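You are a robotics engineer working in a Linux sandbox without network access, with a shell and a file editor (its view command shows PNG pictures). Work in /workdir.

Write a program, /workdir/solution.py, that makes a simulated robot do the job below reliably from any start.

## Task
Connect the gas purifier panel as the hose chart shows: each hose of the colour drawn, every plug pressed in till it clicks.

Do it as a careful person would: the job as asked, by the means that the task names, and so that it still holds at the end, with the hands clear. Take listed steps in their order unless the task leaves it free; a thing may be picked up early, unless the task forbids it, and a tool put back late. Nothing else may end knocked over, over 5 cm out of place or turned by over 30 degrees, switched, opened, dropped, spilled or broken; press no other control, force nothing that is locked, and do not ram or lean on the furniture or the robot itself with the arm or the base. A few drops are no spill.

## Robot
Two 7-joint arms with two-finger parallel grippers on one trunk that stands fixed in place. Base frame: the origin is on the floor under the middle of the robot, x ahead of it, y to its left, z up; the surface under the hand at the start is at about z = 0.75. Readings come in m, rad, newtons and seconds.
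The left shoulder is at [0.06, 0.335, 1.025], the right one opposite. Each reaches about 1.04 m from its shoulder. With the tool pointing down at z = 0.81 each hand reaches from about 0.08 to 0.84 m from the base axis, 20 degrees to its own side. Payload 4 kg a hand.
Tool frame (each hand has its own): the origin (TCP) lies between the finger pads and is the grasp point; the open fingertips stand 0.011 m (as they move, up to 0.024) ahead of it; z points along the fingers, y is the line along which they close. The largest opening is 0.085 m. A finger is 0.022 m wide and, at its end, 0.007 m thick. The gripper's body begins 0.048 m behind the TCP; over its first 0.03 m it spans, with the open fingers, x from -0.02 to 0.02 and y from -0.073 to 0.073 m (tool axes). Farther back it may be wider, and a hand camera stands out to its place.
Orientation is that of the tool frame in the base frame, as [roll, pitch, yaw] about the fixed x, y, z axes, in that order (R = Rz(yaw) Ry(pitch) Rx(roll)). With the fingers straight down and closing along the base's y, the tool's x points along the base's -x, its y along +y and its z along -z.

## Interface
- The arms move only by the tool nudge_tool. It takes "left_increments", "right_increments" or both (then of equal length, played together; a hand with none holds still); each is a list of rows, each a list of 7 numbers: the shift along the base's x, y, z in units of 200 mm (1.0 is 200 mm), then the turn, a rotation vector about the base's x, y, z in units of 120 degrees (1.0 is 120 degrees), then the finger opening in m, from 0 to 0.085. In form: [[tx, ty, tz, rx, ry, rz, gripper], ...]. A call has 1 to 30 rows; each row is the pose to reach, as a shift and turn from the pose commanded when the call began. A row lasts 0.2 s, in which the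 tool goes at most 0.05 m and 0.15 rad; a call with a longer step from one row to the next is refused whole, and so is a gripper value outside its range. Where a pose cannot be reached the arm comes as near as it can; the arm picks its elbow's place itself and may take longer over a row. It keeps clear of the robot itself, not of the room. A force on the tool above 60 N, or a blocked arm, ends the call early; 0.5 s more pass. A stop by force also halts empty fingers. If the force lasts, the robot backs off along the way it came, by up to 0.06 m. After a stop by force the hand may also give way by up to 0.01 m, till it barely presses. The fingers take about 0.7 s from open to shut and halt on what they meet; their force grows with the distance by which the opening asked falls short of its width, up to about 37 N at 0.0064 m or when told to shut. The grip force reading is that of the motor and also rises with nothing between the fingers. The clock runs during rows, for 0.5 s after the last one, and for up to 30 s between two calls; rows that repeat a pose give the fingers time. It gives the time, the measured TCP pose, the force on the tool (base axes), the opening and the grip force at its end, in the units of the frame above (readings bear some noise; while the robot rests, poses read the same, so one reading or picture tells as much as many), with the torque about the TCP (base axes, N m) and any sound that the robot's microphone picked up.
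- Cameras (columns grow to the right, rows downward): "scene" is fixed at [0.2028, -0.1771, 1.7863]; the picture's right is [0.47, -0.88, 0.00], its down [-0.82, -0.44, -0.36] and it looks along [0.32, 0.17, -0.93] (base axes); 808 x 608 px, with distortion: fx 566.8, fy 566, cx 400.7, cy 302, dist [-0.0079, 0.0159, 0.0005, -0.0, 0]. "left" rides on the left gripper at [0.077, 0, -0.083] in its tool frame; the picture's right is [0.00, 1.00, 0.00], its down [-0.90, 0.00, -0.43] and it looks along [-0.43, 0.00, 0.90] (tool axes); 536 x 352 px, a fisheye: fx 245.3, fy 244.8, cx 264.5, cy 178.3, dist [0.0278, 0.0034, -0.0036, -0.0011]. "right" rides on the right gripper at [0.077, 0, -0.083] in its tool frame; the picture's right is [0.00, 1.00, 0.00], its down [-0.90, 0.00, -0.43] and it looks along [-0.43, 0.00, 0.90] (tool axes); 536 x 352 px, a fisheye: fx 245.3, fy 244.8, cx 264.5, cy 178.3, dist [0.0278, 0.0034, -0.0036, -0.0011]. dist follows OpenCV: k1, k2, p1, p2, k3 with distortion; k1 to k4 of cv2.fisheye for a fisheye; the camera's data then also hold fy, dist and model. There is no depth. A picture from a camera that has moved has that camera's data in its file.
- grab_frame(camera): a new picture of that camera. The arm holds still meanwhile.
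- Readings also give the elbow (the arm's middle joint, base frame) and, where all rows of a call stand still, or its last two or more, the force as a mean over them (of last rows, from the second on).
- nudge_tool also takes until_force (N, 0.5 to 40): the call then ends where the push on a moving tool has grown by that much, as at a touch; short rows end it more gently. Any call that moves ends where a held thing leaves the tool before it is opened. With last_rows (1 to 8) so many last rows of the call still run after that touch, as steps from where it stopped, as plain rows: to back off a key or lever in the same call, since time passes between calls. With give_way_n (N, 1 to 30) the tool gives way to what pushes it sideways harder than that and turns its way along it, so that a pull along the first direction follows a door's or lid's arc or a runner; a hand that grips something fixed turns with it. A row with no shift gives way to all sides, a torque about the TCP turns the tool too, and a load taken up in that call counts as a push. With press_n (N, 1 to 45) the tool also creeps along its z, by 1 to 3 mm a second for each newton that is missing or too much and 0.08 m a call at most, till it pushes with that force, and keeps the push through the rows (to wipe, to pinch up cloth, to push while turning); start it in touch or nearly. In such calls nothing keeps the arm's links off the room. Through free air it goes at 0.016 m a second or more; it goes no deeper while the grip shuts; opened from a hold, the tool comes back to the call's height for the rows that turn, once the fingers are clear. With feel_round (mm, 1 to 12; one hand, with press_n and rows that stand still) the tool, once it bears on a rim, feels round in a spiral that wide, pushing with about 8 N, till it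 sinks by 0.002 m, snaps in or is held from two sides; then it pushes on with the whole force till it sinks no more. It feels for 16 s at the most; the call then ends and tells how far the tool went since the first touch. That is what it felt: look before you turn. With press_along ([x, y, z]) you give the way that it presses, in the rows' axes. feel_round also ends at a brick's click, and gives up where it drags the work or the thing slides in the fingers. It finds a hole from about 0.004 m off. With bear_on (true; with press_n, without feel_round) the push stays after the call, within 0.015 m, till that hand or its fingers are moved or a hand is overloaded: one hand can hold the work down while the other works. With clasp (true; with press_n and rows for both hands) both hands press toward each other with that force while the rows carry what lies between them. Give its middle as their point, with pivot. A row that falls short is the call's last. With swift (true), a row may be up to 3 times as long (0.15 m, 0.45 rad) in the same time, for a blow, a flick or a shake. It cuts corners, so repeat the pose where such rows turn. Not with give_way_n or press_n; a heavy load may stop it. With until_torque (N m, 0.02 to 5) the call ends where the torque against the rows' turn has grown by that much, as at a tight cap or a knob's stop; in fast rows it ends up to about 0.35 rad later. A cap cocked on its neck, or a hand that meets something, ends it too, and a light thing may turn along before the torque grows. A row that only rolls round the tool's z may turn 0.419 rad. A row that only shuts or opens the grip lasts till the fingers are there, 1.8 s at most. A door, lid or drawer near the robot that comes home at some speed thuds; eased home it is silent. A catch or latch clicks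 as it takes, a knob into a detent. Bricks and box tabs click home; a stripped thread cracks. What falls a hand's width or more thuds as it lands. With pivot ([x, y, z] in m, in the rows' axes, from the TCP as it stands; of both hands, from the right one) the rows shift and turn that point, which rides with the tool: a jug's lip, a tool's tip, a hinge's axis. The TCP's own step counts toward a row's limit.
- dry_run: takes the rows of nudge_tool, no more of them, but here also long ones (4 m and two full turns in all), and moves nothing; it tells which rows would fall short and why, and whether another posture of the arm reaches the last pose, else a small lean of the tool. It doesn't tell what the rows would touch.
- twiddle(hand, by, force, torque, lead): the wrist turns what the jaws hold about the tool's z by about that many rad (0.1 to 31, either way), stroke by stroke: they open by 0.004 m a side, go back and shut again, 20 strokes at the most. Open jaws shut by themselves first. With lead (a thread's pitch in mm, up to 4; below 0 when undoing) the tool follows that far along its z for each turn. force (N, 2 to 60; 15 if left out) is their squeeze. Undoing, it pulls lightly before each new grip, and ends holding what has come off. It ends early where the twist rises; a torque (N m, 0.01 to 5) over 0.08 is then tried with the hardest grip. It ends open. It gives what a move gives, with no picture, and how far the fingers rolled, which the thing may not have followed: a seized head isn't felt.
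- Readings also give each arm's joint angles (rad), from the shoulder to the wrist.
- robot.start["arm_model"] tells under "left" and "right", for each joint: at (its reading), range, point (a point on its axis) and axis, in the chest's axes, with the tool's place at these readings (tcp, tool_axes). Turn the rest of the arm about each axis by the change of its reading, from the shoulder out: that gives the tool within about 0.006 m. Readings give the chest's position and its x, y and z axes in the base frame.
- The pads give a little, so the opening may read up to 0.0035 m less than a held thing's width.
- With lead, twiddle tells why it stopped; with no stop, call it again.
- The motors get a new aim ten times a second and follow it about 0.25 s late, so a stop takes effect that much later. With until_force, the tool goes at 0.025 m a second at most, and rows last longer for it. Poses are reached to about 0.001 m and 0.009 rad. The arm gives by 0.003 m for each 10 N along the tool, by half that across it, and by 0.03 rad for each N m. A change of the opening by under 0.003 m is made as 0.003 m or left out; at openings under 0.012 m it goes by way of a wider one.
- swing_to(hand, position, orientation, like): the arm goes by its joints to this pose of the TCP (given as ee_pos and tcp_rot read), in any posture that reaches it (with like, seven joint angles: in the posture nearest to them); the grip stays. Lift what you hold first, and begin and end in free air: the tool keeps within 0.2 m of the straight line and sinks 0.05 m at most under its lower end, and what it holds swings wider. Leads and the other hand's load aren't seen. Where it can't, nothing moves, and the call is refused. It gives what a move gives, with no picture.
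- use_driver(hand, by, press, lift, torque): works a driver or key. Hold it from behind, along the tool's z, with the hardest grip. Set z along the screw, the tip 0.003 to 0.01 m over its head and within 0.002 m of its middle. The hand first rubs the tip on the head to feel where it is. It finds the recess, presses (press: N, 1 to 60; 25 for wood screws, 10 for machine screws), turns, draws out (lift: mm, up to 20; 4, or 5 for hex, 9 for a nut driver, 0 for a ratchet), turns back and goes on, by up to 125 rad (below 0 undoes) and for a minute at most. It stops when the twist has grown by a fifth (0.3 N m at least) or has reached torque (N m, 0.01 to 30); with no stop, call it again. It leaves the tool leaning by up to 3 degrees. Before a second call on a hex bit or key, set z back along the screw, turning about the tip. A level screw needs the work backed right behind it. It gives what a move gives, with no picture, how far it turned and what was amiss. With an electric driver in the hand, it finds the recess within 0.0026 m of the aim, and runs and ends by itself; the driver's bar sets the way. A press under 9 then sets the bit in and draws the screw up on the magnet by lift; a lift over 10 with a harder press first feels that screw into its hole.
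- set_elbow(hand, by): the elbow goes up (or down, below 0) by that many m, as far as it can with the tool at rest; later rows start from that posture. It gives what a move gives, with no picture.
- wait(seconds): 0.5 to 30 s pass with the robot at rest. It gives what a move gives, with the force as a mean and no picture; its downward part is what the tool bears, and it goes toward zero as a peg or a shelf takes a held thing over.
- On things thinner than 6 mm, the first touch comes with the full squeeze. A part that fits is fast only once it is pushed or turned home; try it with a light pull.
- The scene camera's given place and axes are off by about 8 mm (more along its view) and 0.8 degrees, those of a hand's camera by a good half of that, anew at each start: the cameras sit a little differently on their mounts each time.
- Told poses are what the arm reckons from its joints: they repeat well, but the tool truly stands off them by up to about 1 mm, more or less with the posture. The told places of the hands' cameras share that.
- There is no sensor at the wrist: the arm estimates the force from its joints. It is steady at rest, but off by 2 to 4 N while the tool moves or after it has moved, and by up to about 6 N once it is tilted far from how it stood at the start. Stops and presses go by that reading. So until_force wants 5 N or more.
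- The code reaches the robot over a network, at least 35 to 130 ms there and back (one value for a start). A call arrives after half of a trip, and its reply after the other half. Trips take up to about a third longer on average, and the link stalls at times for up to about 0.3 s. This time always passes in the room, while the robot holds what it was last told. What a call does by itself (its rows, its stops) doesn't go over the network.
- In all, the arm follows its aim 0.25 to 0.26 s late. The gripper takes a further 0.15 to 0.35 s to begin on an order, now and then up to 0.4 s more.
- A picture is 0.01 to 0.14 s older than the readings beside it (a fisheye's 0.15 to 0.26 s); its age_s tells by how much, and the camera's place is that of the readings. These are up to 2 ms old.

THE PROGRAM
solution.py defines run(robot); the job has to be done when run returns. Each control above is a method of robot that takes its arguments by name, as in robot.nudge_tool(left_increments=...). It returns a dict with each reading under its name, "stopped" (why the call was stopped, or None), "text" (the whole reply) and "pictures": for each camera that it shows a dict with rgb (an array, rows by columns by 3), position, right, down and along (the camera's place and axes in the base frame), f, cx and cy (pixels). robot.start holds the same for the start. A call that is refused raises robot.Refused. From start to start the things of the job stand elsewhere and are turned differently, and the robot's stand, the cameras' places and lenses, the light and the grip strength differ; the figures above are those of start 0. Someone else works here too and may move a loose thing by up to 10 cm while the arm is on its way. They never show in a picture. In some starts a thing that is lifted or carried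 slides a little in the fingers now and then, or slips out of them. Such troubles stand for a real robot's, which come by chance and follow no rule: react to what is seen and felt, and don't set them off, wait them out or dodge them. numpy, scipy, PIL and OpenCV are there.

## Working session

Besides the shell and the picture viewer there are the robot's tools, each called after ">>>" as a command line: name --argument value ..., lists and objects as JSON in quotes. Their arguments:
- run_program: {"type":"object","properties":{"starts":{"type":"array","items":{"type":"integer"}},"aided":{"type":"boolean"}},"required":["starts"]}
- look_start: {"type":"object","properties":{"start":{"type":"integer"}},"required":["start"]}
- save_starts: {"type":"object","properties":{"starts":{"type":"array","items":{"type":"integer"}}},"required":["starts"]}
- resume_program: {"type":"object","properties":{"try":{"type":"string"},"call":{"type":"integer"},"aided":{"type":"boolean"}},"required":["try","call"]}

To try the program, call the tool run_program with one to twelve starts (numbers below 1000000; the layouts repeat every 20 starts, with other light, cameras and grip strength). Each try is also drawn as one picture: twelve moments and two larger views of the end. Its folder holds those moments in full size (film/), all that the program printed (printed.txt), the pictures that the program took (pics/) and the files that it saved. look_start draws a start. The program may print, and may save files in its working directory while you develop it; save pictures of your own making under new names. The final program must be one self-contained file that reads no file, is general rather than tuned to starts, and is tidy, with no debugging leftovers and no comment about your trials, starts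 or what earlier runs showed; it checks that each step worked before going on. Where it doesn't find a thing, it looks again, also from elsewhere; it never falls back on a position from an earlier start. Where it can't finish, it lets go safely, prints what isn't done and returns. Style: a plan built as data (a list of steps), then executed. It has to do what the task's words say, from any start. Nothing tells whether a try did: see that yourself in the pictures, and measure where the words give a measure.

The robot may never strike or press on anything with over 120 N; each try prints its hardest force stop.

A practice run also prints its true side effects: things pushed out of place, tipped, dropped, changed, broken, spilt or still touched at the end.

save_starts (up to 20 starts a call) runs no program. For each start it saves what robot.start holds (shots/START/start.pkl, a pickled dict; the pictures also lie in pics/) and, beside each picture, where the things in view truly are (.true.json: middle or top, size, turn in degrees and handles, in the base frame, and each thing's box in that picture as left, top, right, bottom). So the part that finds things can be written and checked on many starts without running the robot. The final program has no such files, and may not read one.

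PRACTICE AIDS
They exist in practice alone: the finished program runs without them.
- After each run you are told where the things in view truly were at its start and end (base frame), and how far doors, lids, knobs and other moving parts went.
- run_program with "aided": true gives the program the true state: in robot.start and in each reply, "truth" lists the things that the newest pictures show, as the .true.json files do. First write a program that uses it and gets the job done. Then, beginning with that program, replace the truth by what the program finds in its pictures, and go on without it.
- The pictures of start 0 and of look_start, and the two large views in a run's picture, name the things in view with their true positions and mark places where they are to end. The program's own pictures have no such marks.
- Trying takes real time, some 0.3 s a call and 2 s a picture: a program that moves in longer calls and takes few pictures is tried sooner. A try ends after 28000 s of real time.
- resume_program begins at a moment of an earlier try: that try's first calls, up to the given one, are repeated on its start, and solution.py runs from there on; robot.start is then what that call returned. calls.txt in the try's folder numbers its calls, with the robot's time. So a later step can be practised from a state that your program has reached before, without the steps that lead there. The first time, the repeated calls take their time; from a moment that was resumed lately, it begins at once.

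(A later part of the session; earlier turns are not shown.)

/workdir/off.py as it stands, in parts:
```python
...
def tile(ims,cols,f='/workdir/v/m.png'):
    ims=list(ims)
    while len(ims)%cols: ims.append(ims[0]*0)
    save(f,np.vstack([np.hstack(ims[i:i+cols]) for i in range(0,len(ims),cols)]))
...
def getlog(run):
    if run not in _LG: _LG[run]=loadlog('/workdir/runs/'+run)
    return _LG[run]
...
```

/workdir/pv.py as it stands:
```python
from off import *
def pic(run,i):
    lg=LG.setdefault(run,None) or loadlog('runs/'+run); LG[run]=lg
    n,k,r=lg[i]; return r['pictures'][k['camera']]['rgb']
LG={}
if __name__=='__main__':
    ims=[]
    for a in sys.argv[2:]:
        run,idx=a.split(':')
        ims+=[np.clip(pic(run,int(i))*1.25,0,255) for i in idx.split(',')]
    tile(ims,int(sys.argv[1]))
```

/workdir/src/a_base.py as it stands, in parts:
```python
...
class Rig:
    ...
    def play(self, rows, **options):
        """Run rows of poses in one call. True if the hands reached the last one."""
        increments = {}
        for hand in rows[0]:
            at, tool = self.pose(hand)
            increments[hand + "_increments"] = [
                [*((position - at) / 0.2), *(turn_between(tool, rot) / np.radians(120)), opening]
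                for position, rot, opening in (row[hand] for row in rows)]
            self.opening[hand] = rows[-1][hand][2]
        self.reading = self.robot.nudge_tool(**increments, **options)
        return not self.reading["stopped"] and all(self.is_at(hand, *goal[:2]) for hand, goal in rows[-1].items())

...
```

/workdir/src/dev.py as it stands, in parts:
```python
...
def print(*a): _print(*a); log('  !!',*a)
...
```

View /workdir/v/m.png

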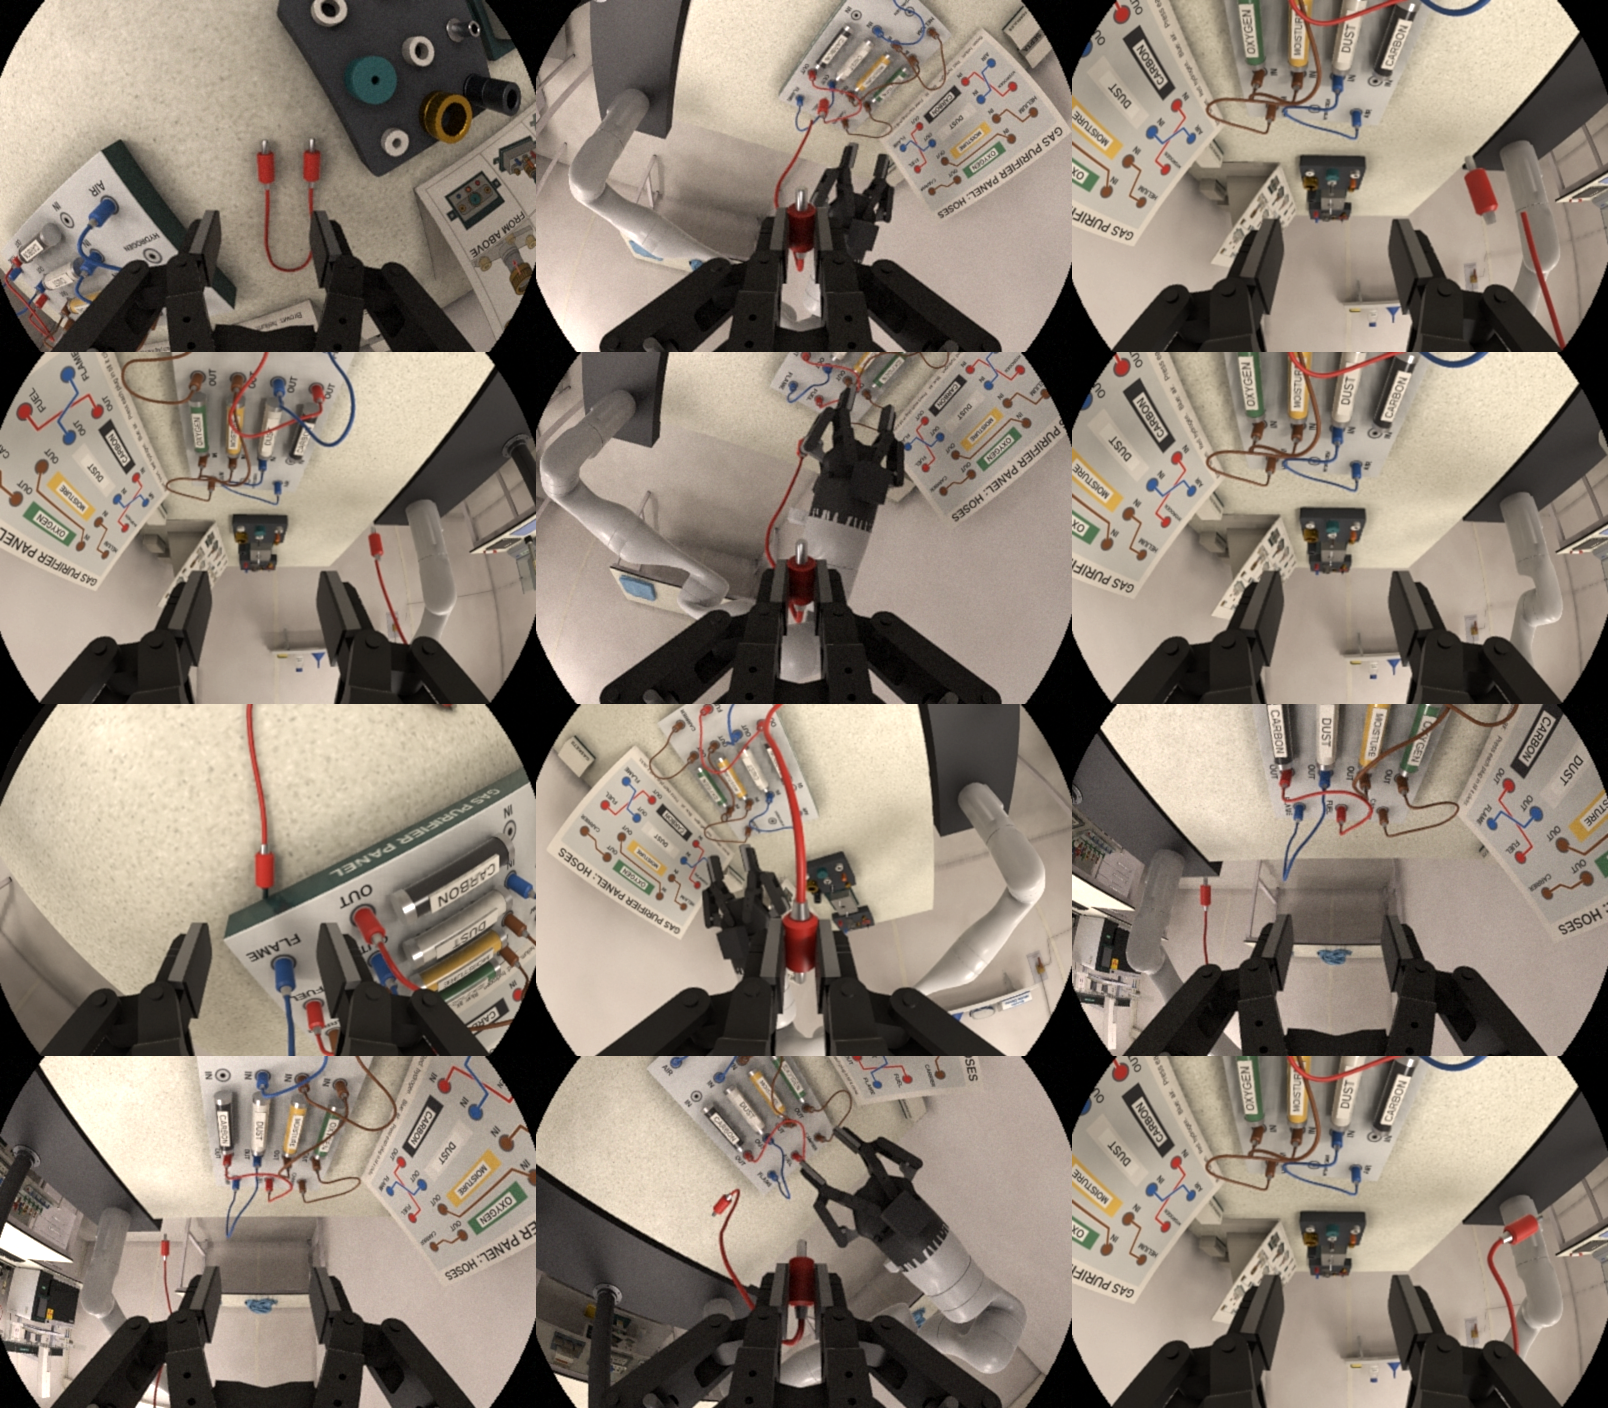

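```bash
cd /workdir && awk '/checkpoint 426/,/checkpoint 515/' runs/027_start45/trace.txt | grep -v "grab_frame\| wait " | sed 's/real=[0-9]*([^)]*)//; s/nudge_tool//; s/F=\[[^]]*\]//g' | cut -c1-220;  python3 pv.py 3 027_start45:442,443,445,479,480,482,485,486,488,492,493,495
```

```text
== checkpoint 426 step 14 {'left': 'askew', 'right': None} 12 [[-1.4, 0.6, -2.0, 1.4, -2.8, -1.6, 0.4], [-0.8, 0.8, -1.9, 2.0, -2.1, -1.3, -0.8]]
      [427  t=651.5  l:[0.404, 0.083, 1.229] w=0.0147  r:[0.561, -0.022, 1.035] w=0.0504   ]
      [431  t=659.8  r:[0.56, -0.127, 1.075] w=0.0504   ]
      [433  t=662.5  l:[0.478, -0.039, 1.279] w=0.0144  r:[0.56, -0.022, 1.035] w=0.0504   ]
      [437  t=670.7  r:[0.56, -0.127, 1.074] w=0.0504   ]
      [439  t=678.6  l:[0.478, -0.038, 1.295] w=0.0144  r:[0.56, -0.286, 1.005] w=0.0504   ]
      [440  t=680.6  r:[0.561, -0.022, 1.036] w=0.0504   ]
      [444  t=688.8  r:[0.56, -0.127, 1.075] w=0.0504   ]
      [446  t=696.8  l:[0.478, -0.038, 1.31] w=0.0144  r:[0.56, -0.287, 1.005] w=0.0504   ]
      [447  t=698.8  r:[0.56, -0.021, 1.035] w=0.0504   ]
      [451  t=706.9  r:[0.559, -0.127, 1.075] w=0.0504   ]
      [453  t=714.8  l:[0.478, -0.039, 1.325] w=0.0144  r:[0.56, -0.287, 1.005] w=0.0504   ]
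      [454  t=716.9  r:[0.561, -0.021, 1.035] w=0.0504   ]
      [455  t=718.5  l:[0.381, -0.047, 1.15] w=0.0144   ]
      [456  t=735.7  l:[0.382, 0.113, 0.79] w=0.0144   ]
      [457  t=736.9  l:[0.382, 0.113, 0.79] w=0.0499   ]
      [458  t=739.1  l:[0.382, 0.132, 0.98] w=0.0499   ]
  !! HYDROGEN to CARBON IN: no red plug is to be seen hanging
== checkpoint 458 step 14 {'left': None, 'right': None} 12 [[-0.7, 0.8, -1.7, 1.9, -2.5, -1.0, 0.4], [-0.3, 1.3, -2.0, 1.3, -2.0, -1.4, 0.5]]
      [459  t=742.7  l:[0.45, 0.246, 0.99] w=0.0851  r:[0.45, -0.194, 0.991] w=0.0851   ]
  ## follow [ 0.57        0.026       0.79       -0.08726646] 0.6714827 [ 0.57129792  0.0262461   0.79       -0.09112105] [ 0.57088356  0.02607198  0.78980978 -0.09112105]
      [462  t=746.6  l:[0.68, 0.266, 0.98] w=0.0851  r:[0.68, -0.213, 0.979] w=0.0851   ]
      [465  t=751.7  l:[0.44, 0.246, 1.02] w=0.0499  r:[0.425, -0.091, 0.866] w=0.0504   ]
  ## lying [0.427, -0.09, 0.757] tilt 90.0 [0.98]  ERR [0.7, 1.4, 0.4] ang 0.7 truetilt 90
      [467  t=753.5  r:[0.427, -0.089, 0.811] w=0.0232   ]
      [468  t=755.7  r:[0.428, -0.09, 0.775] w=0.0232   ]
      [469  t=757.0  r:[0.427, -0.09, 0.775] w=0.0144   ]
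      [470  t=761.4  r:[0.43, -0.047, 1.23] w=0.0144   ]
== checkpoint 470 step 14 {'left': None, 'right': 'askew'} 12 [[-1.2, 0.4, -1.6, 2.0, -2.7, -0.9, -0.1], [-0.3, 0.7, -2.0, 1.3, -2.2, -1.7, -0.5]]
      [471  t=765.1  l:[0.56, 0.05, 1.036] w=0.0499  r:[0.405, -0.056, 1.23] w=0.0144   ]
      [475  t=774.2  l:[0.56, 0.152, 1.075] w=0.0499   ]
      [477  t=776.9  l:[0.56, 0.048, 1.035] w=0.0499  r:[0.467, 0.069, 1.271] w=0.0144   ]
      [481  t=785.2  l:[0.56, 0.153, 1.075] w=0.0499   ]
  ## hanging0 [0.438, 0.032, 0.989] tilt 33.4 [1.0, 1.0]  ERR [-1.2, -0.4, 0.3] ang 4.2 truetilt 34
      [483  t=789.3  l:[0.56, 0.048, 1.034] w=0.0499  r:[0.359, 0.037, 1.23] w=0.0144   ]
      [487  t=797.5  l:[0.56, 0.153, 1.075] w=0.0499   ]
      [489  t=805.5  l:[0.56, 0.312, 1.005] w=0.0499  r:[0.359, 0.037, 1.245] w=0.0144   ]
      [490  t=807.5  l:[0.56, 0.048, 1.035] w=0.0499   ]
      [494  t=815.7  l:[0.561, 0.153, 1.075] w=0.0499   ]
      [496  t=823.6  l:[0.559, 0.313, 1.005] w=0.0499  r:[0.359, 0.037, 1.259] w=0.0144   ]
      [497  t=825.7  l:[0.561, 0.048, 1.035] w=0.0499   ]
      [501  t=833.8  l:[0.56, 0.153, 1.075] w=0.0499   ]
      [503  t=841.7  l:[0.56, 0.313, 1.005] w=0.0499  r:[0.36, 0.036, 1.274] w=0.0144   ]
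      [504  t=843.7  l:[0.56, 0.047, 1.035] w=0.0499   ]
      [508  t=851.9  l:[0.56, 0.153, 1.075] w=0.0499   ]
      [510  t=859.8  l:[0.56, 0.313, 1.005] w=0.0499  r:[0.36, 0.036, 1.29] w=0.0144   ]
      [511  t=861.8  l:[0.561, 0.047, 1.036] w=0.0499   ]
      [512  t=865.2  r:[0.381, 0.073, 1.15] w=0.0144   ]
      [513  t=881.6  r:[0.38, -0.087, 0.79] w=0.0144   ]
      [514  t=883.0  r:[0.38, -0.087, 0.79] w=0.0499   ]
      [515  t=885.4  r:[0.381, -0.106, 0.98] w=0.0499   ]
  !! HYDROGEN to CARBON IN: no red plug is to be seen hanging
== checkpoint 515 step 14 {'left': None, 'right': None} 12 [[-0.4, 1.1, -1.6, 1.4, -2.5, -1.1, 0.7], [-0.4, 1.2, -2.0, 1.9, -2.1, -1.5, -0.1]]
```

View /workdir/v/m.png

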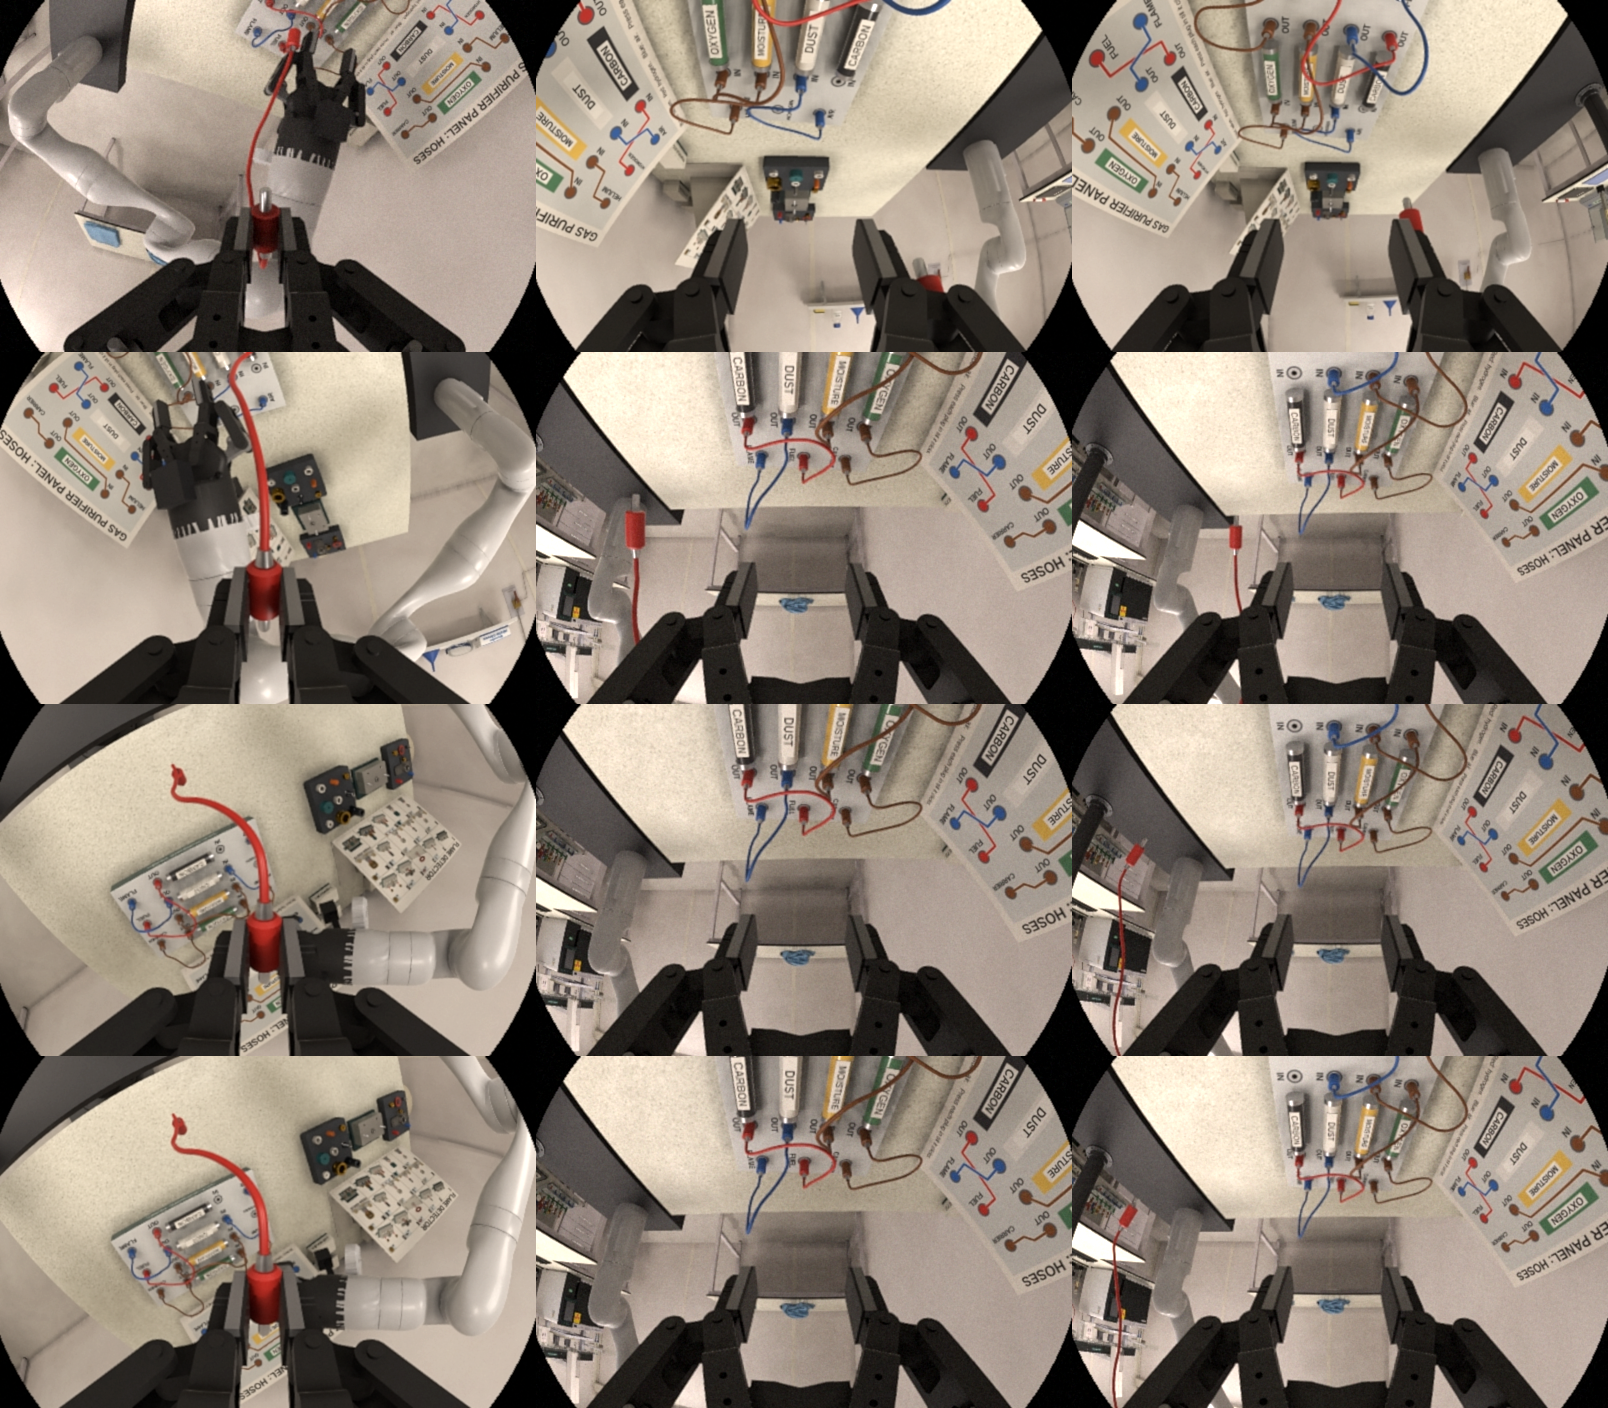

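```bash
cd /workdir && cat > zt.py <<'E'
from off import *
run=sys.argv[1]; xy=np.array(eval(sys.argv[2])); lg=getlog(run); last=None; out=[]
for i,(n,k,r) in enumerate(lg):
    for t in r.get('truth') or []:
        if 'plug' in t['name'] and np.linalg.norm(np.array(t['centre'][:2])-xy)<0.008 and t['centre'][2]<0.82:
            v=(tuple(np.round(t['centre'],3)),t['tilt'],t['yaw'])
            if v[:2]!=last: out.append(f'{i}:{[float(x) for x in v[0]]} t{v[1]} y{v[2]}')
            last=v[:2]
print(' | '.join(out)[:1500])
E
python3 zt.py 027_start53 0.623,-0.101; python3 zt.py 027_start48 0.579,-0.047; python3 ev.py 027_start53 75 175 | cut -c1-300; python3 ev.py 027_start48 75 150 | cut -c1-300; python3 ev.py 027_start41 200 420 | cut -c1-300
```

```text
141:[0.63, -0.1, 0.813] t2 y-37.0 | 142:[0.626, -0.103, 0.803] t3 y-38.0 | 151:[0.623, -0.102, 0.803] t2 y-39.0 | 272:[0.623, -0.102, 0.803] t1 y-39.0 | 399:[0.623, -0.101, 0.803] t1 y-39.0
143:[0.58, -0.048, 0.802] t2 y-45.0 | 270:[0.58, -0.048, 0.802] t1 y-45.0 | 328:[0.579, -0.048, 0.802] t1 y-45.0 | 403:[0.579, -0.047, 0.802] t1 y-45.0

step 3 connect [brown, OXYGEN OUT, CARRIER] 
step 4 connect [brown, OXYGEN IN, MOISTURE OUT] 
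 c76 -- 78l l[0.46,0.221,0.757] t90/90 
 c82 s- 85l 86r h[0.453,0.003,0.978] t11/18 89r h2[0.452,0.005,0.976] t11/18  !!the brown plug does not hang still 
 c90 s- 93l 94r h[0.441,-0.004,0.977] t8/18 97r h2[0.441,-0.005,0.977] t18/18 held 
 c105 sl 
 c108 -l 102r 103l 104r 111r 112l h[0.422,-0.006,0.985] t13/17 115l h2[0.422,-0.005,0.986] t14/17 held 
 c123 ll p11.3* 
 c135 -l p15.9* 
step 5 connect [brown, OXYGEN IN, MOISTURE OUT] 
step 6 connect [brown, HELIUM, MOISTURE IN] 
 c145 -- 147r l[0.434,-0.257,0.757] t90/90 
 c151 -s 154r 155l h[0.438,-0.015,0.976] t17/21 158l h2[0.439,-0.014,0.977] t21/21 held 
 c166 ls 
 c169 l- 163l 164r 165l 172l 173r h[0.418,-0.016,0.987] t14/16

step 3 connect [brown, OXYGEN OUT, CARRIER] 
step 4 connect [brown, OXYGEN IN, MOISTURE OUT] 
 c75 -- 77l l[0.549,0.274,0.757] t90/90 
 c81 s- 84l 85r h[0.429,0.005,0.987] t19/6 88r h2[0.429,0.005,0.988] t8/6 held 
 c96 sl 
 c99 -l 93r 94l 95r 102r 103l h[0.441,0.013,0.983] t10/15 106l h2[0.443,0.015,0.984] t16/15 held 
 c114 ll p7.9 p7.3 p7.0 p14.8* 
 c128 -l p11.4* 
step 5 connect [brown, OXYGEN IN, MOISTURE OUT] 
step 6 connect [brown, HELIUM, MOISTURE IN] 
 c137 -- 139r l[0.418,-0.193,0.757] t90/90 
 c143 -s
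p11.8* 
step 7 connect [brown, HELIUM, MOISTURE IN] 
step 8 connect [blue, AIR, DUST IN] 
 c205 -- 207l l[0.663,0.324,0.757] t90/? 
 c211 s- 214l 215r h[0.428,0.009,0.989] t5/? 218r h2[0.429,0.008,0.99] t4/? held 
 c226 sl 
 c229 -l 223r 224l 225r 232r 233l h[0.431,0.022,0.985] t13/? 236l h2[0.433,0.025,0.987] t14/? held 
 c244 ll p1.3 p16.5  !!the plug did not click into DUST IN 
 c260 ls 
 c263 l- 266l 267r 269r 272l 273r h[0.419,0.022,0.991] t42/? 276r h2[0.423,0.019,0.991] t49/? 278r 279l !!the blue plug gave way to the hand 
 c280 l- 283l 284r 286r 289l 290r h[0.418,0.018,0.995] t46/?  !!the blue plug hangs aslant 
 c290 l- 293l 294r 297l 298r h[0.419,0.017,0.995] t49/? 301r h2[0.419,0.017,0.996] t45/? held 
 c309 ll p16.9 318r 320r !!the blue plug has shifted in the fingers 
 c321 ls 
 c324 l- 327l 328r 331l 332r h[0.425,0.023,0.99] t48/? 335r h2[0.425,0.023,0.99] t49/? 337r 338l !!the blue plug gave way to the hand 
 c339 l- 342l 343r 346l 347r h[0.423,0.021,0.994] t49/? 350r h2[0.423,0.021,0.994] t49/? 352r 353l !!the blue plug gave way to the hand 
 c354 l- 357l 358r 361l 362r h[0.423,0.022,0.995] t50/? 365r h2[0.424,0.021,0.995] t50/? 367r 368l !!the blue plug gave way to the hand 
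 c369 l- 372l 373r 376l 377r h[0.432,-0.006,0.985] t8/? 380r h2[0.434,-0.005,0.981] t50/? held 
 c388 ll p12.8* 
 c397 l- p11.5* 
step 9 connect [blue, AIR, DUST IN] 
step 10 connect [blue, DUST OUT, FLAME] 
 c406 -- 408r l[0.38,-0.115,0.757] t90/? 
 c412 -s 415r 416l h[0.431,0.02,0.989] t5/? 419l h2[0.432,0.021,0.99] t6/?
```

```bash
cd /workdir && cat > tr.sh <<'E'
#!/bin/bash
# tr.sh RUN a b : trace between two calls, shortened
awk -v a=$2 -v b=$3 '{ if (match($0,/^ +\[[0-9]+ /)) { n=substr($1,2)+0 } if (n>=a && n<=b) print }' runs/$1/trace.txt | sed 's/real=[0-9]*([^)]*)//; s/nudge_tool//; s/; the commanded pose is now the measured one//; s/grab_frame t= */pic /; s/^ *//' | cut -c1-${4:-260}
E
chmod +x tr.sh; ./tr.sh 027_start53 136 145; echo; ./tr.sh 027_start48 115 128; echo;  ./tr.sh 027_start41 245 260; ./tr.sh 027_start41 310 321
```

```text
[136  t=216.1  r:[0.62, -0.108, 0.901] w=0.0148 F=[-1.1, -1.2, 1.7]  ]
[137 set_elbow t=218.1  r:[0.62, -0.108, 0.901] w=0.0148 F=[-0.8, -1.6, 2.2]  ]
[138 pic right ]
[139  t=219.6  r:[0.62, -0.107, 0.846] w=0.0148 F=[-1.1, 0.2, 4.4]  ]
[140 pic right ]
## slide [0.629, -0.1, 0.829] tilt 1.4 None inhand [2.4, 0.0, 19.8] 41.9 ERR [0.9, 0.5, 1.3] ang 0.7 truetilt 1 slide 0.3 far 4.6 match 0.88
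[141  t=220.6  r:[0.62, -0.108, 0.834] w=0.0144 F=[1.0, 0.4, 3.5]  ]
[142  t=228.7  r:[0.616, -0.111, 0.816] w=0.0144 F=[-0.5, 0.5, 4.7] ['the right tool went since the first touch: [-0.0042, -0.0026, -0.0108]', 'heard: snap', 'stopped in row 5 (right hand): it sank and bears again, or is held from two sides'] ]
## pressed 15.9 snap
[143  t=229.9  r:[0.616, -0.111, 0.816] w=0.0285 F=[-1.4, -0.5, 3.3]  ]
[144  t=231.7  r:[0.568, -0.148, 0.885] w=0.0285 F=[0.6, 0.7, 1.5]  ]
[145  t=232.9  r:[0.535, -0.212, 0.976] w=0.0285 F=[-0.1, 0.4, 0.1]  ]
==== step 5 connect ['brown', 'OXYGEN IN', 'MOISTURE OUT']
==== step 6 connect ['brown', 'HELIUM', 'MOISTURE IN']
== checkpoint 145 step 6 {'left': None, 'right': None} 4 [[-0.6, 0.7, -1.2, 1.8, -2.3, -0.6, -0.2], [-0.9, 1.0, -1.8, 2.1, -1.6, -0.9, -0.8]]

[115  t=181.2  l:[0.676, 0.109, 0.941] w=0.0149 F=[1.0, 0.2, -1.0] r:[0.683, -0.058, 0.958] w=0.0144 F=[1.6, -0.6, -0.2]  ]
[116 set_elbow t=183.1  l:[0.676, 0.109, 0.941] w=0.0149 F=[-0.1, 1.0, -2.1]  ]
[117 pic left ]
[118  t=184.9  l:[0.676, 0.109, 0.845] w=0.0149 F=[-0.2, 0.3, -1.4] r:[0.683, -0.056, 0.878] w=0.0144 F=[-0.7, -1.9, 0.0]  ]
[119 pic left ]
## slide [0.683, 0.103, 0.827] tilt 1.5 None inhand [2.0, -0.0, 20.2] 35.2 ERR [-1.8, 1.6, -1.6] ang 1.9 truetilt 2 slide -0.0 far 7.6 match 0.88
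[120  t=185.8  l:[0.676, 0.11, 0.834] w=0.0149 F=[-0.9, 2.0, -0.4]  ]
[121  t=188.8  l:[0.674, 0.11, 0.823] w=0.0149 F=[-1.7, 1.0, 0.2] ['the left tool went since the first touch: [-0.0009, 0.0002, -0.0072]', 'stopped in row 5 (left hand): it sank and bears again, or is held from two sides'] ]
## pressed 7.9 None
[122  t=190.4  l:[0.676, 0.108, 0.824] w=0.0149 F=[-13.6, 6.9, 26.1]  ]
## pressed 7.3 None
[123  t=191.9  l:[0.678, 0.107, 0.824] w=0.0149 F=[-14.6, 7.9, 25.4]  ]
## pressed 7.0 None
[124  t=193.5  l:[0.674, 0.11, 0.816] w=0.0149 F=[-3.1, 2.2, 16.5] ['heard: snap'] ]
## pressed 14.8 snap
[125  t=195.1  l:[0.674, 0.11, 0.816] w=0.0283 F=[0.6, 0.3, -1.8]  ]
[126  t=196.8  l:[0.627, 0.15, 0.873] w=0.0283 F=[0.4, 2.2, -2.8]  ]
[127  t=197.8  l:[0.628, 0.15, 0.887] w=0.0283 F=[1.2, 2.0, -2.2]  ]
[128  t=199.1  l:[0.594, 0.21, 0.976] w=0.0283 F=[0.5, 0.8, -3.7]  ]
== checkpoint 128 step 4 {'left': None, 'right': 'along'} 3 [[-0.9, 1.1, -1.7, 1.9, -1.7, -0.8, -0.5], [-0.3, 1.4, -1.6, 1.3, -1.8, -1.1, 0.3]]

[245  t=384.7  l:[0.565, 0.272, 0.96] w=0.0148 F=[-1.0, -0.2, 0.5] r:[0.555, 0.112, 0.943] w=0.0144 F=[-1.7, -0.5, 0.3]  ]
[246 pic right ]
[247  t=386.6  l:[0.565, 0.271, 0.879] w=0.0148 F=[-1.9, 1.5, 0.8] r:[0.557, 0.112, 0.846] w=0.0144 F=[0.2, -0.8, -0.5]  ]
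[248 pic right ]
## slide [0.566, 0.112, 0.828] tilt 1.7 None inhand [1.7, 0.0, 20.3] 34.7  slide 1.3 far 10.8 match 0.88
[249  t=387.5  r:[0.556, 0.112, 0.835] w=0.0144 F=[-2.5, -1.8, 0.8]  ]
[250  t=404.6  r:[0.552, 0.108, 0.831] w=0.0144 F=[-2.3, -5.5, 13.4] ['the right tool went since the first touch: [-0.0043, -0.0047, -0.0031]'] ]
## pressed 1.3 None
[251  t=405.8  r:[0.555, 0.113, 0.86] w=0.0144 F=[0.1, -1.1, 1.3]  ]
[252  t=406.8  r:[0.556, 0.112, 0.867] w=0.0144 F=[-0.8, -0.5, 0.4]  ]
[253  t=408.4  l:[0.565, 0.272, 0.96] w=0.0148 F=[-0.3, 2.0, -0.3] r:[0.555, 0.112, 0.942] w=0.0144 F=[-1.7, -0.3, 0.2]  ]
[254 pic right ]
[255  t=410.3  l:[0.565, 0.272, 0.879] w=0.0148 F=[-1.1, 2.5, 1.4] r:[0.557, 0.113, 0.847] w=0.0144 F=[-0.7, -0.6, 1.9]  ]
[256 pic right ]
## slide [0.566, 0.112, 0.829] tilt 1.3 None inhand [1.7, 0.0, 20.3] 34.7  slide -1.5 far 13.3 match 0.81
[257  t=411.4  r:[0.556, 0.112, 0.835] w=0.0144 F=[0.4, -1.2, 2.1]  ]
[258  t=424.4  r:[0.549, 0.11, 0.816] w=0.0144 F=[-0.3, -0.9, 1.4] ['the right tool went since the first touch: [-0.0069, -0.0023, -0.0152]', 'stopped in row 5 (right hand): it sank and bears again, or is held from two sides'] ]
## pressed 16.5 None
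[259  t=425.7  r:[0.557, 0.112, 0.867] w=0.0144 F=[-0.9, -2.1, 0.7]  ]
!! AIR to DUST IN: the plug did not click into DUST IN
[260  t=427.4  l:[0.559, 0.288, 0.981] w=0.0148 F=[-2.0, 2.8, 0.1] r:[0.541, 0.113, 0.98] w=0.0144 F=[-0.4, -0.2, 1.8]  ]
== checkpoint 260 step 8 {'left': 'along', 'right': 'askew'} 6 [[-1.0, 1.2, -1.8, 1.6, -2.3, -1.2, 0.5], [0.5, 0.9, -1.0, 1.3, -1.8, -1.3, -1.6]]
[310  t=510.9  l:[0.566, 0.272, 0.959] w=0.0144 F=[-1.6, 0.7, 0.0] r:[0.556, 0.112, 0.942] w=0.0148 F=[-3.0, -1.2, 0.7]  ]
[311 pic right ]
[312  t=512.7  l:[0.565, 0.272, 0.88] w=0.0144 F=[-0.9, 0.7, 1.6] r:[0.556, 0.112, 0.845] w=0.0148 F=[0.0, -1.3, 0.8]  ]
[313 pic right ]
## slide [0.567, 0.112, 0.828] tilt 1.5 None inhand [1.9, 0.0, 20.2] 36.9  slide 1.0 far 11.3 match 0.93
[314  t=513.8  r:[0.555, 0.112, 0.834] w=0.0148 F=[-1.6, -0.9, 1.3]  ]
[315  t=523.1  r:[0.534, 0.114, 0.815] w=0.0144 F=[-1.7, -1.2, -0.1] ['the right tool went since the first touch: [-0.0212, 0.0023, -0.0175]', 'stopped in row 5 (right hand): it sank and bears again, or is held from two sides'] ]
## pressed 16.9 None
[316  t=524.5  r:[0.556, 0.112, 0.867] w=0.0144 F=[-0.4, -1.4, -0.8]  ]
[317  t=525.9  l:[0.565, 0.272, 0.96] w=0.0144 F=[0.0, 1.5, -0.6] r:[0.556, 0.112, 0.942] w=0.0144 F=[-1.1, -1.4, -0.2]  ]
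[318 pic right ]
[319  t=527.8  l:[0.565, 0.272, 0.88] w=0.0144 F=[-0.8, 2.7, 0.6] r:[0.556, 0.112, 0.845] w=0.0144 F=[-1.3, -1.1, 0.6]  ]
[320 pic right ]
## slide [0.566, 0.112, 0.828] tilt 1.5 None inhand [1.9, 0.0, 20.2] 36.9  slide 2.5 far 4.6 match 0.38
!! AIR to DUST IN: the blue plug has shifted in the fingers
[321  t=529.7  l:[0.56, 0.287, 0.98] w=0.0144 F=[-0.6, 1.2, 0.5] r:[0.54, 0.113, 0.98] w=0.0144 F=[-0.6, -1.1, 0.3]  ]
== checkpoint 321 step 8 {'left': 'along', 'right': 'askew'} 6 [[-1.0, 1.2, -1.8, 1.6, -2.2, -1.2, 0.5], [0.4, 1.0, -1.3, 1.3, -1.6, -1.6, -1.7]]
```

```bash
cd /workdir && grep "## slide" runs/027_start41/trace.txt | awk '{print $(NF-4),$(NF-2),$NF}' | tr '\n' '|'; ./tr.sh 027_start41 389 393 200; python3 pv.py 3 027_start41:225,246,248,256,311,313,320,390,392
```

```text
-1.0 -1.7 0.76|0.8 4.4 0.81|-0.1 12.0 0.74|0.8 5.5 0.95|0.4 3.8 0.76|1.1 4.9 0.83|0.5 7.6 0.86|0.9 5.0 0.90|0.6 5.6 0.90|0.6 7.0 0.90|0.4 3.8 0.88|0.5 10.2 0.69|0.5 8.7 0.95|0.4 8.4 0.90|1.3 10.8 0.88|-1.5 13.3 0.81|-0.7 7.8 0.98|1.0 11.3 0.93|2.5 4.6 0.38|0.8 7.0 0.93|0.8 8.1 0.88|0.7 9.2 0.81|-0.2 4.5 0.95|1.6 8.6 1.00|0.2 9.5 0.95|1.2 4.9 0.95|0.4 6.0 0.93|1.1 5.7 0.93|-0.4 7.5 1.00|0.4 4.0 0.98|0.3 5.4 0.98|0.2 6.1 0.95|-0.0 3.9 0.98|0.1 3.4 0.95|[389  t=652.0  l:[0.565, 0.272, 0.96] w=0.0144 F=[-0.7, 1.1, 0.8] r:[0.556, 0.112, 0.942] w=0.0144 F=[-1.0, -1.1, 0.2]  ]
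[390 pic right ]
[391  t=653.9  l:[0.565, 0.272, 0.88] w=0.0144 F=[-2.6, 1.7, 0.6] r:[0.556, 0.112, 0.846] w=0.0144 F=[-1.8, -0.5, 1.3]  ]
[392 pic right ]
## slide [0.566, 0.112, 0.829] tilt 1.6 None inhand [2.0, 0.0, 19.5] 37.0  slide 0.8 far 8.1 match 0.88
[393  t=654.9  r:[0.556, 0.112, 0.834] w=0.0144 F=[-0.5, -0.9, 0.8]  ]
```

View /workdir/v/m.png

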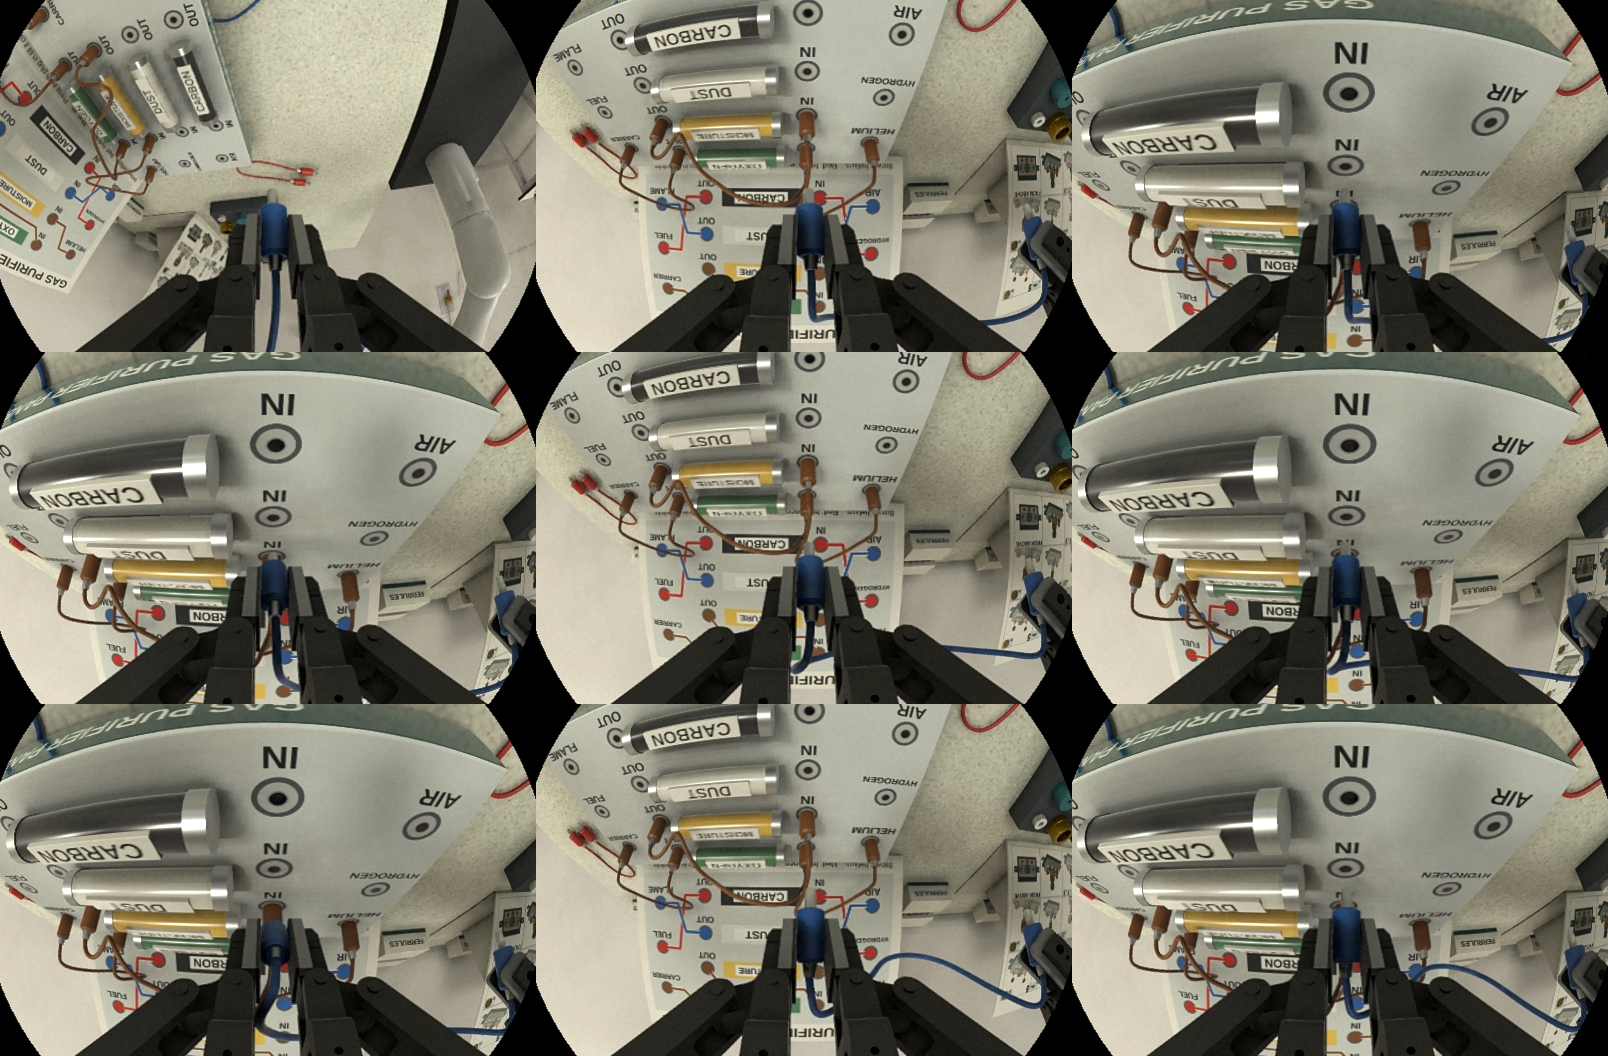

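```bash
cd /workdir && cat > pz.py <<'E'
from off import *
from pv import pic
ims=[]
for a in sys.argv[2:]:
    run,idx=a.split(':')
    for i in idx.split(','):
        im=cv2.resize(np.clip(pic(run,int(i))[170:290,245:305]*1.8,0,255).astype(np.uint8),None,fx=3,fy=3,interpolation=cv2.INTER_CUBIC)
        for y in range(0,360,30): im[y,:8]=(255,255,0); im[y,-8:]=(255,255,0)
        cv2.putText(im,i,(10,20),0,0.6,(255,255,0),2); ims.append(im)
tile(ims,int(sys.argv[1]))
E
python3 pz.py 9 027_start41:223,225,246,248,254,256,306,308,311,313,320,385,387,390,392,420,424,426; grep -n "## held\|## between\|## after\|## hanging2" runs/027_start41/trace.txt | sed -n '25,60p' | cut -c1-170
```

```text
307:  ## hanging2 [0.429, 0.008, 0.99] tilt 4.1 [1.0, 0.98, 0.83]  
311:  ## between [0.43, 0.011, 0.988] tilt 5.7 [0.93, 0.88]   [-1.8, -0.4, 2.4]
313:  ## held [0.429, 0.008, 0.99] tilt 4.1 None inhand [1.7, 0.0, 20.3] 34.7 
316:  ## after [0.429, 0.012, 0.988] tilt 4.7 [0.81, 0.57]  
333:  ## hanging2 [0.433, 0.025, 0.987] tilt 13.8 [0.93, 0.86, 0.86]  
337:  ## between [0.434, 0.025, 0.987] tilt 12.5 [0.86, 0.9]   [-0.1, 0.5, -0.2]
339:  ## held [0.433, 0.025, 0.987] tilt 13.7 None inhand [2.3, 0.0, 19.8] 35.4 
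342:  ## after [0.434, 0.023, 0.987] tilt 13.3 [0.76, 0.45]  
388:  ## hanging2 [0.423, 0.019, 0.991] tilt 49.1 [0.5, 0.98, 0.98]  
392:  ## between [0.422, 0.022, 0.99] tilt 48.4 [1.0, 0.57]   [-2.8, 0.6, 2.9]
423:  ## hanging2 [0.419, 0.017, 0.996] tilt 45.2 [0.86, 0.88, 0.83]  
427:  ## between [0.418, 0.019, 0.997] tilt 43.7 [0.9, 0.79]   [-2.3, 0.1, 1.3]
429:  ## held [0.42, 0.017, 0.996] tilt 45.2 None inhand [1.9, 0.0, 20.2] 36.9 
432:  ## after [0.419, 0.02, 0.997] tilt 45.1 [0.81, 0.76]  
471:  ## hanging2 [0.425, 0.023, 0.99] tilt 49.2 [0.86, 0.95, 1.0]  
475:  ## between [0.427, 0.025, 0.996] tilt 48.1 [0.31, 0.12]   [-1.3, -5.6, -2.2]
492:  ## hanging2 [0.423, 0.021, 0.994] tilt 49.2 [0.83, 1.0, 1.0]  
496:  ## between [0.423, 0.025, 0.993] tilt 48.9 [1.0, 0.6]   [-2.3, -0.1, 3.4]
513:  ## hanging2 [0.424, 0.021, 0.995] tilt 49.5 [0.79, 0.93, 0.62]  
517:  ## between [0.422, 0.041, 0.99] tilt 49.2 [1.0, 0.9]   [-13.4, -2.6, 14.9]
534:  ## hanging2 [0.434, -0.005, 0.981] tilt 50.4 [1.0, 0.98, 1.0]  
538:  ## between [0.434, -0.003, 0.98] tilt 49.9 [0.95, 0.24]   [-0.9, -0.5, 2.1]
540:  ## held [0.434, -0.006, 0.981] tilt 50.4 None inhand [2.0, 0.0, 19.5] 37.0 
543:  ## after [0.434, -0.004, 0.98] tilt 50.7 [0.79, 0.31]  
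590:  ## hanging2 [0.432, 0.021, 0.99] tilt 5.7 [0.98, 0.86, 1.0]  
594:  ## between [0.432, 0.021, 0.99] tilt 5.4 [0.95, 0.98]   [-0.4, 0.2, -0.3]
596:  ## held [0.432, 0.021, 0.99] tilt 5.5 None inhand [2.1, -0.0, 20.1] 34.7 
599:  ## after [0.433, 0.02, 0.99] tilt 6.2 [0.9, 0.64]  
616:  ## hanging2 [0.438, 0.015, 0.988] tilt 12.8 [0.88, 0.95, 0.86]  
620:  ## between [0.439, 0.016, 0.987] tilt 12.3 [0.9, 0.9]   [-0.3, -0.5, 1.2]
622:  ## held [0.437, 0.016, 0.988] tilt 12.7 None inhand [1.0, -0.0, 20.1] 35.1 
625:  ## after [0.437, 0.019, 0.986] tilt 12.1 [0.95, 0.4]  
672:  ## hanging2 [0.446, 0.009, 0.987] tilt 6.1 [1.0, 0.98, 1.0]  ERR [0.2, -1.7, -0.9] ang 7.0 truetilt 7
676:  ## between [0.448, 0.009, 0.987] tilt 5.7 [0.98, 1.0]  ERR [-0.3, 0.8, -0.1] ang 5.6 truetilt 6 [0.3, 1.6, -0.1]
678:  ## held [0.447, 0.009, 0.987] tilt 6.1 None inhand [1.5, -0.0, 19.6] 34.7 ERR [-0.4, 1.4, 0.1] ang 6.7 truetilt 6
681:  ## after [0.447, 0.007, 0.987] tilt 5.6 [0.93, 0.86]  ERR [0.3, -0.3, -0.2] ang 6.6 truetilt 6Traceback (most recent call last):
  File "/workdir/pz.py", line 7, in <module>
    im=cv2.resize(np.clip(pic(run,int(i))[170:290,245:305]*1.8,0,255).astype(np.uint8),None,fx=3,fy=3,interpolation=cv2.INTER_CUBIC)
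                          ~~~^^^^^^^^^^^^
  File "/workdir/pv.py", line 4, in pic
    n,k,r=lg[i]; return r['pictures'][k['camera']]['rgb']
                                      ~^^^^^^^^^^
KeyError: 'camera'
```

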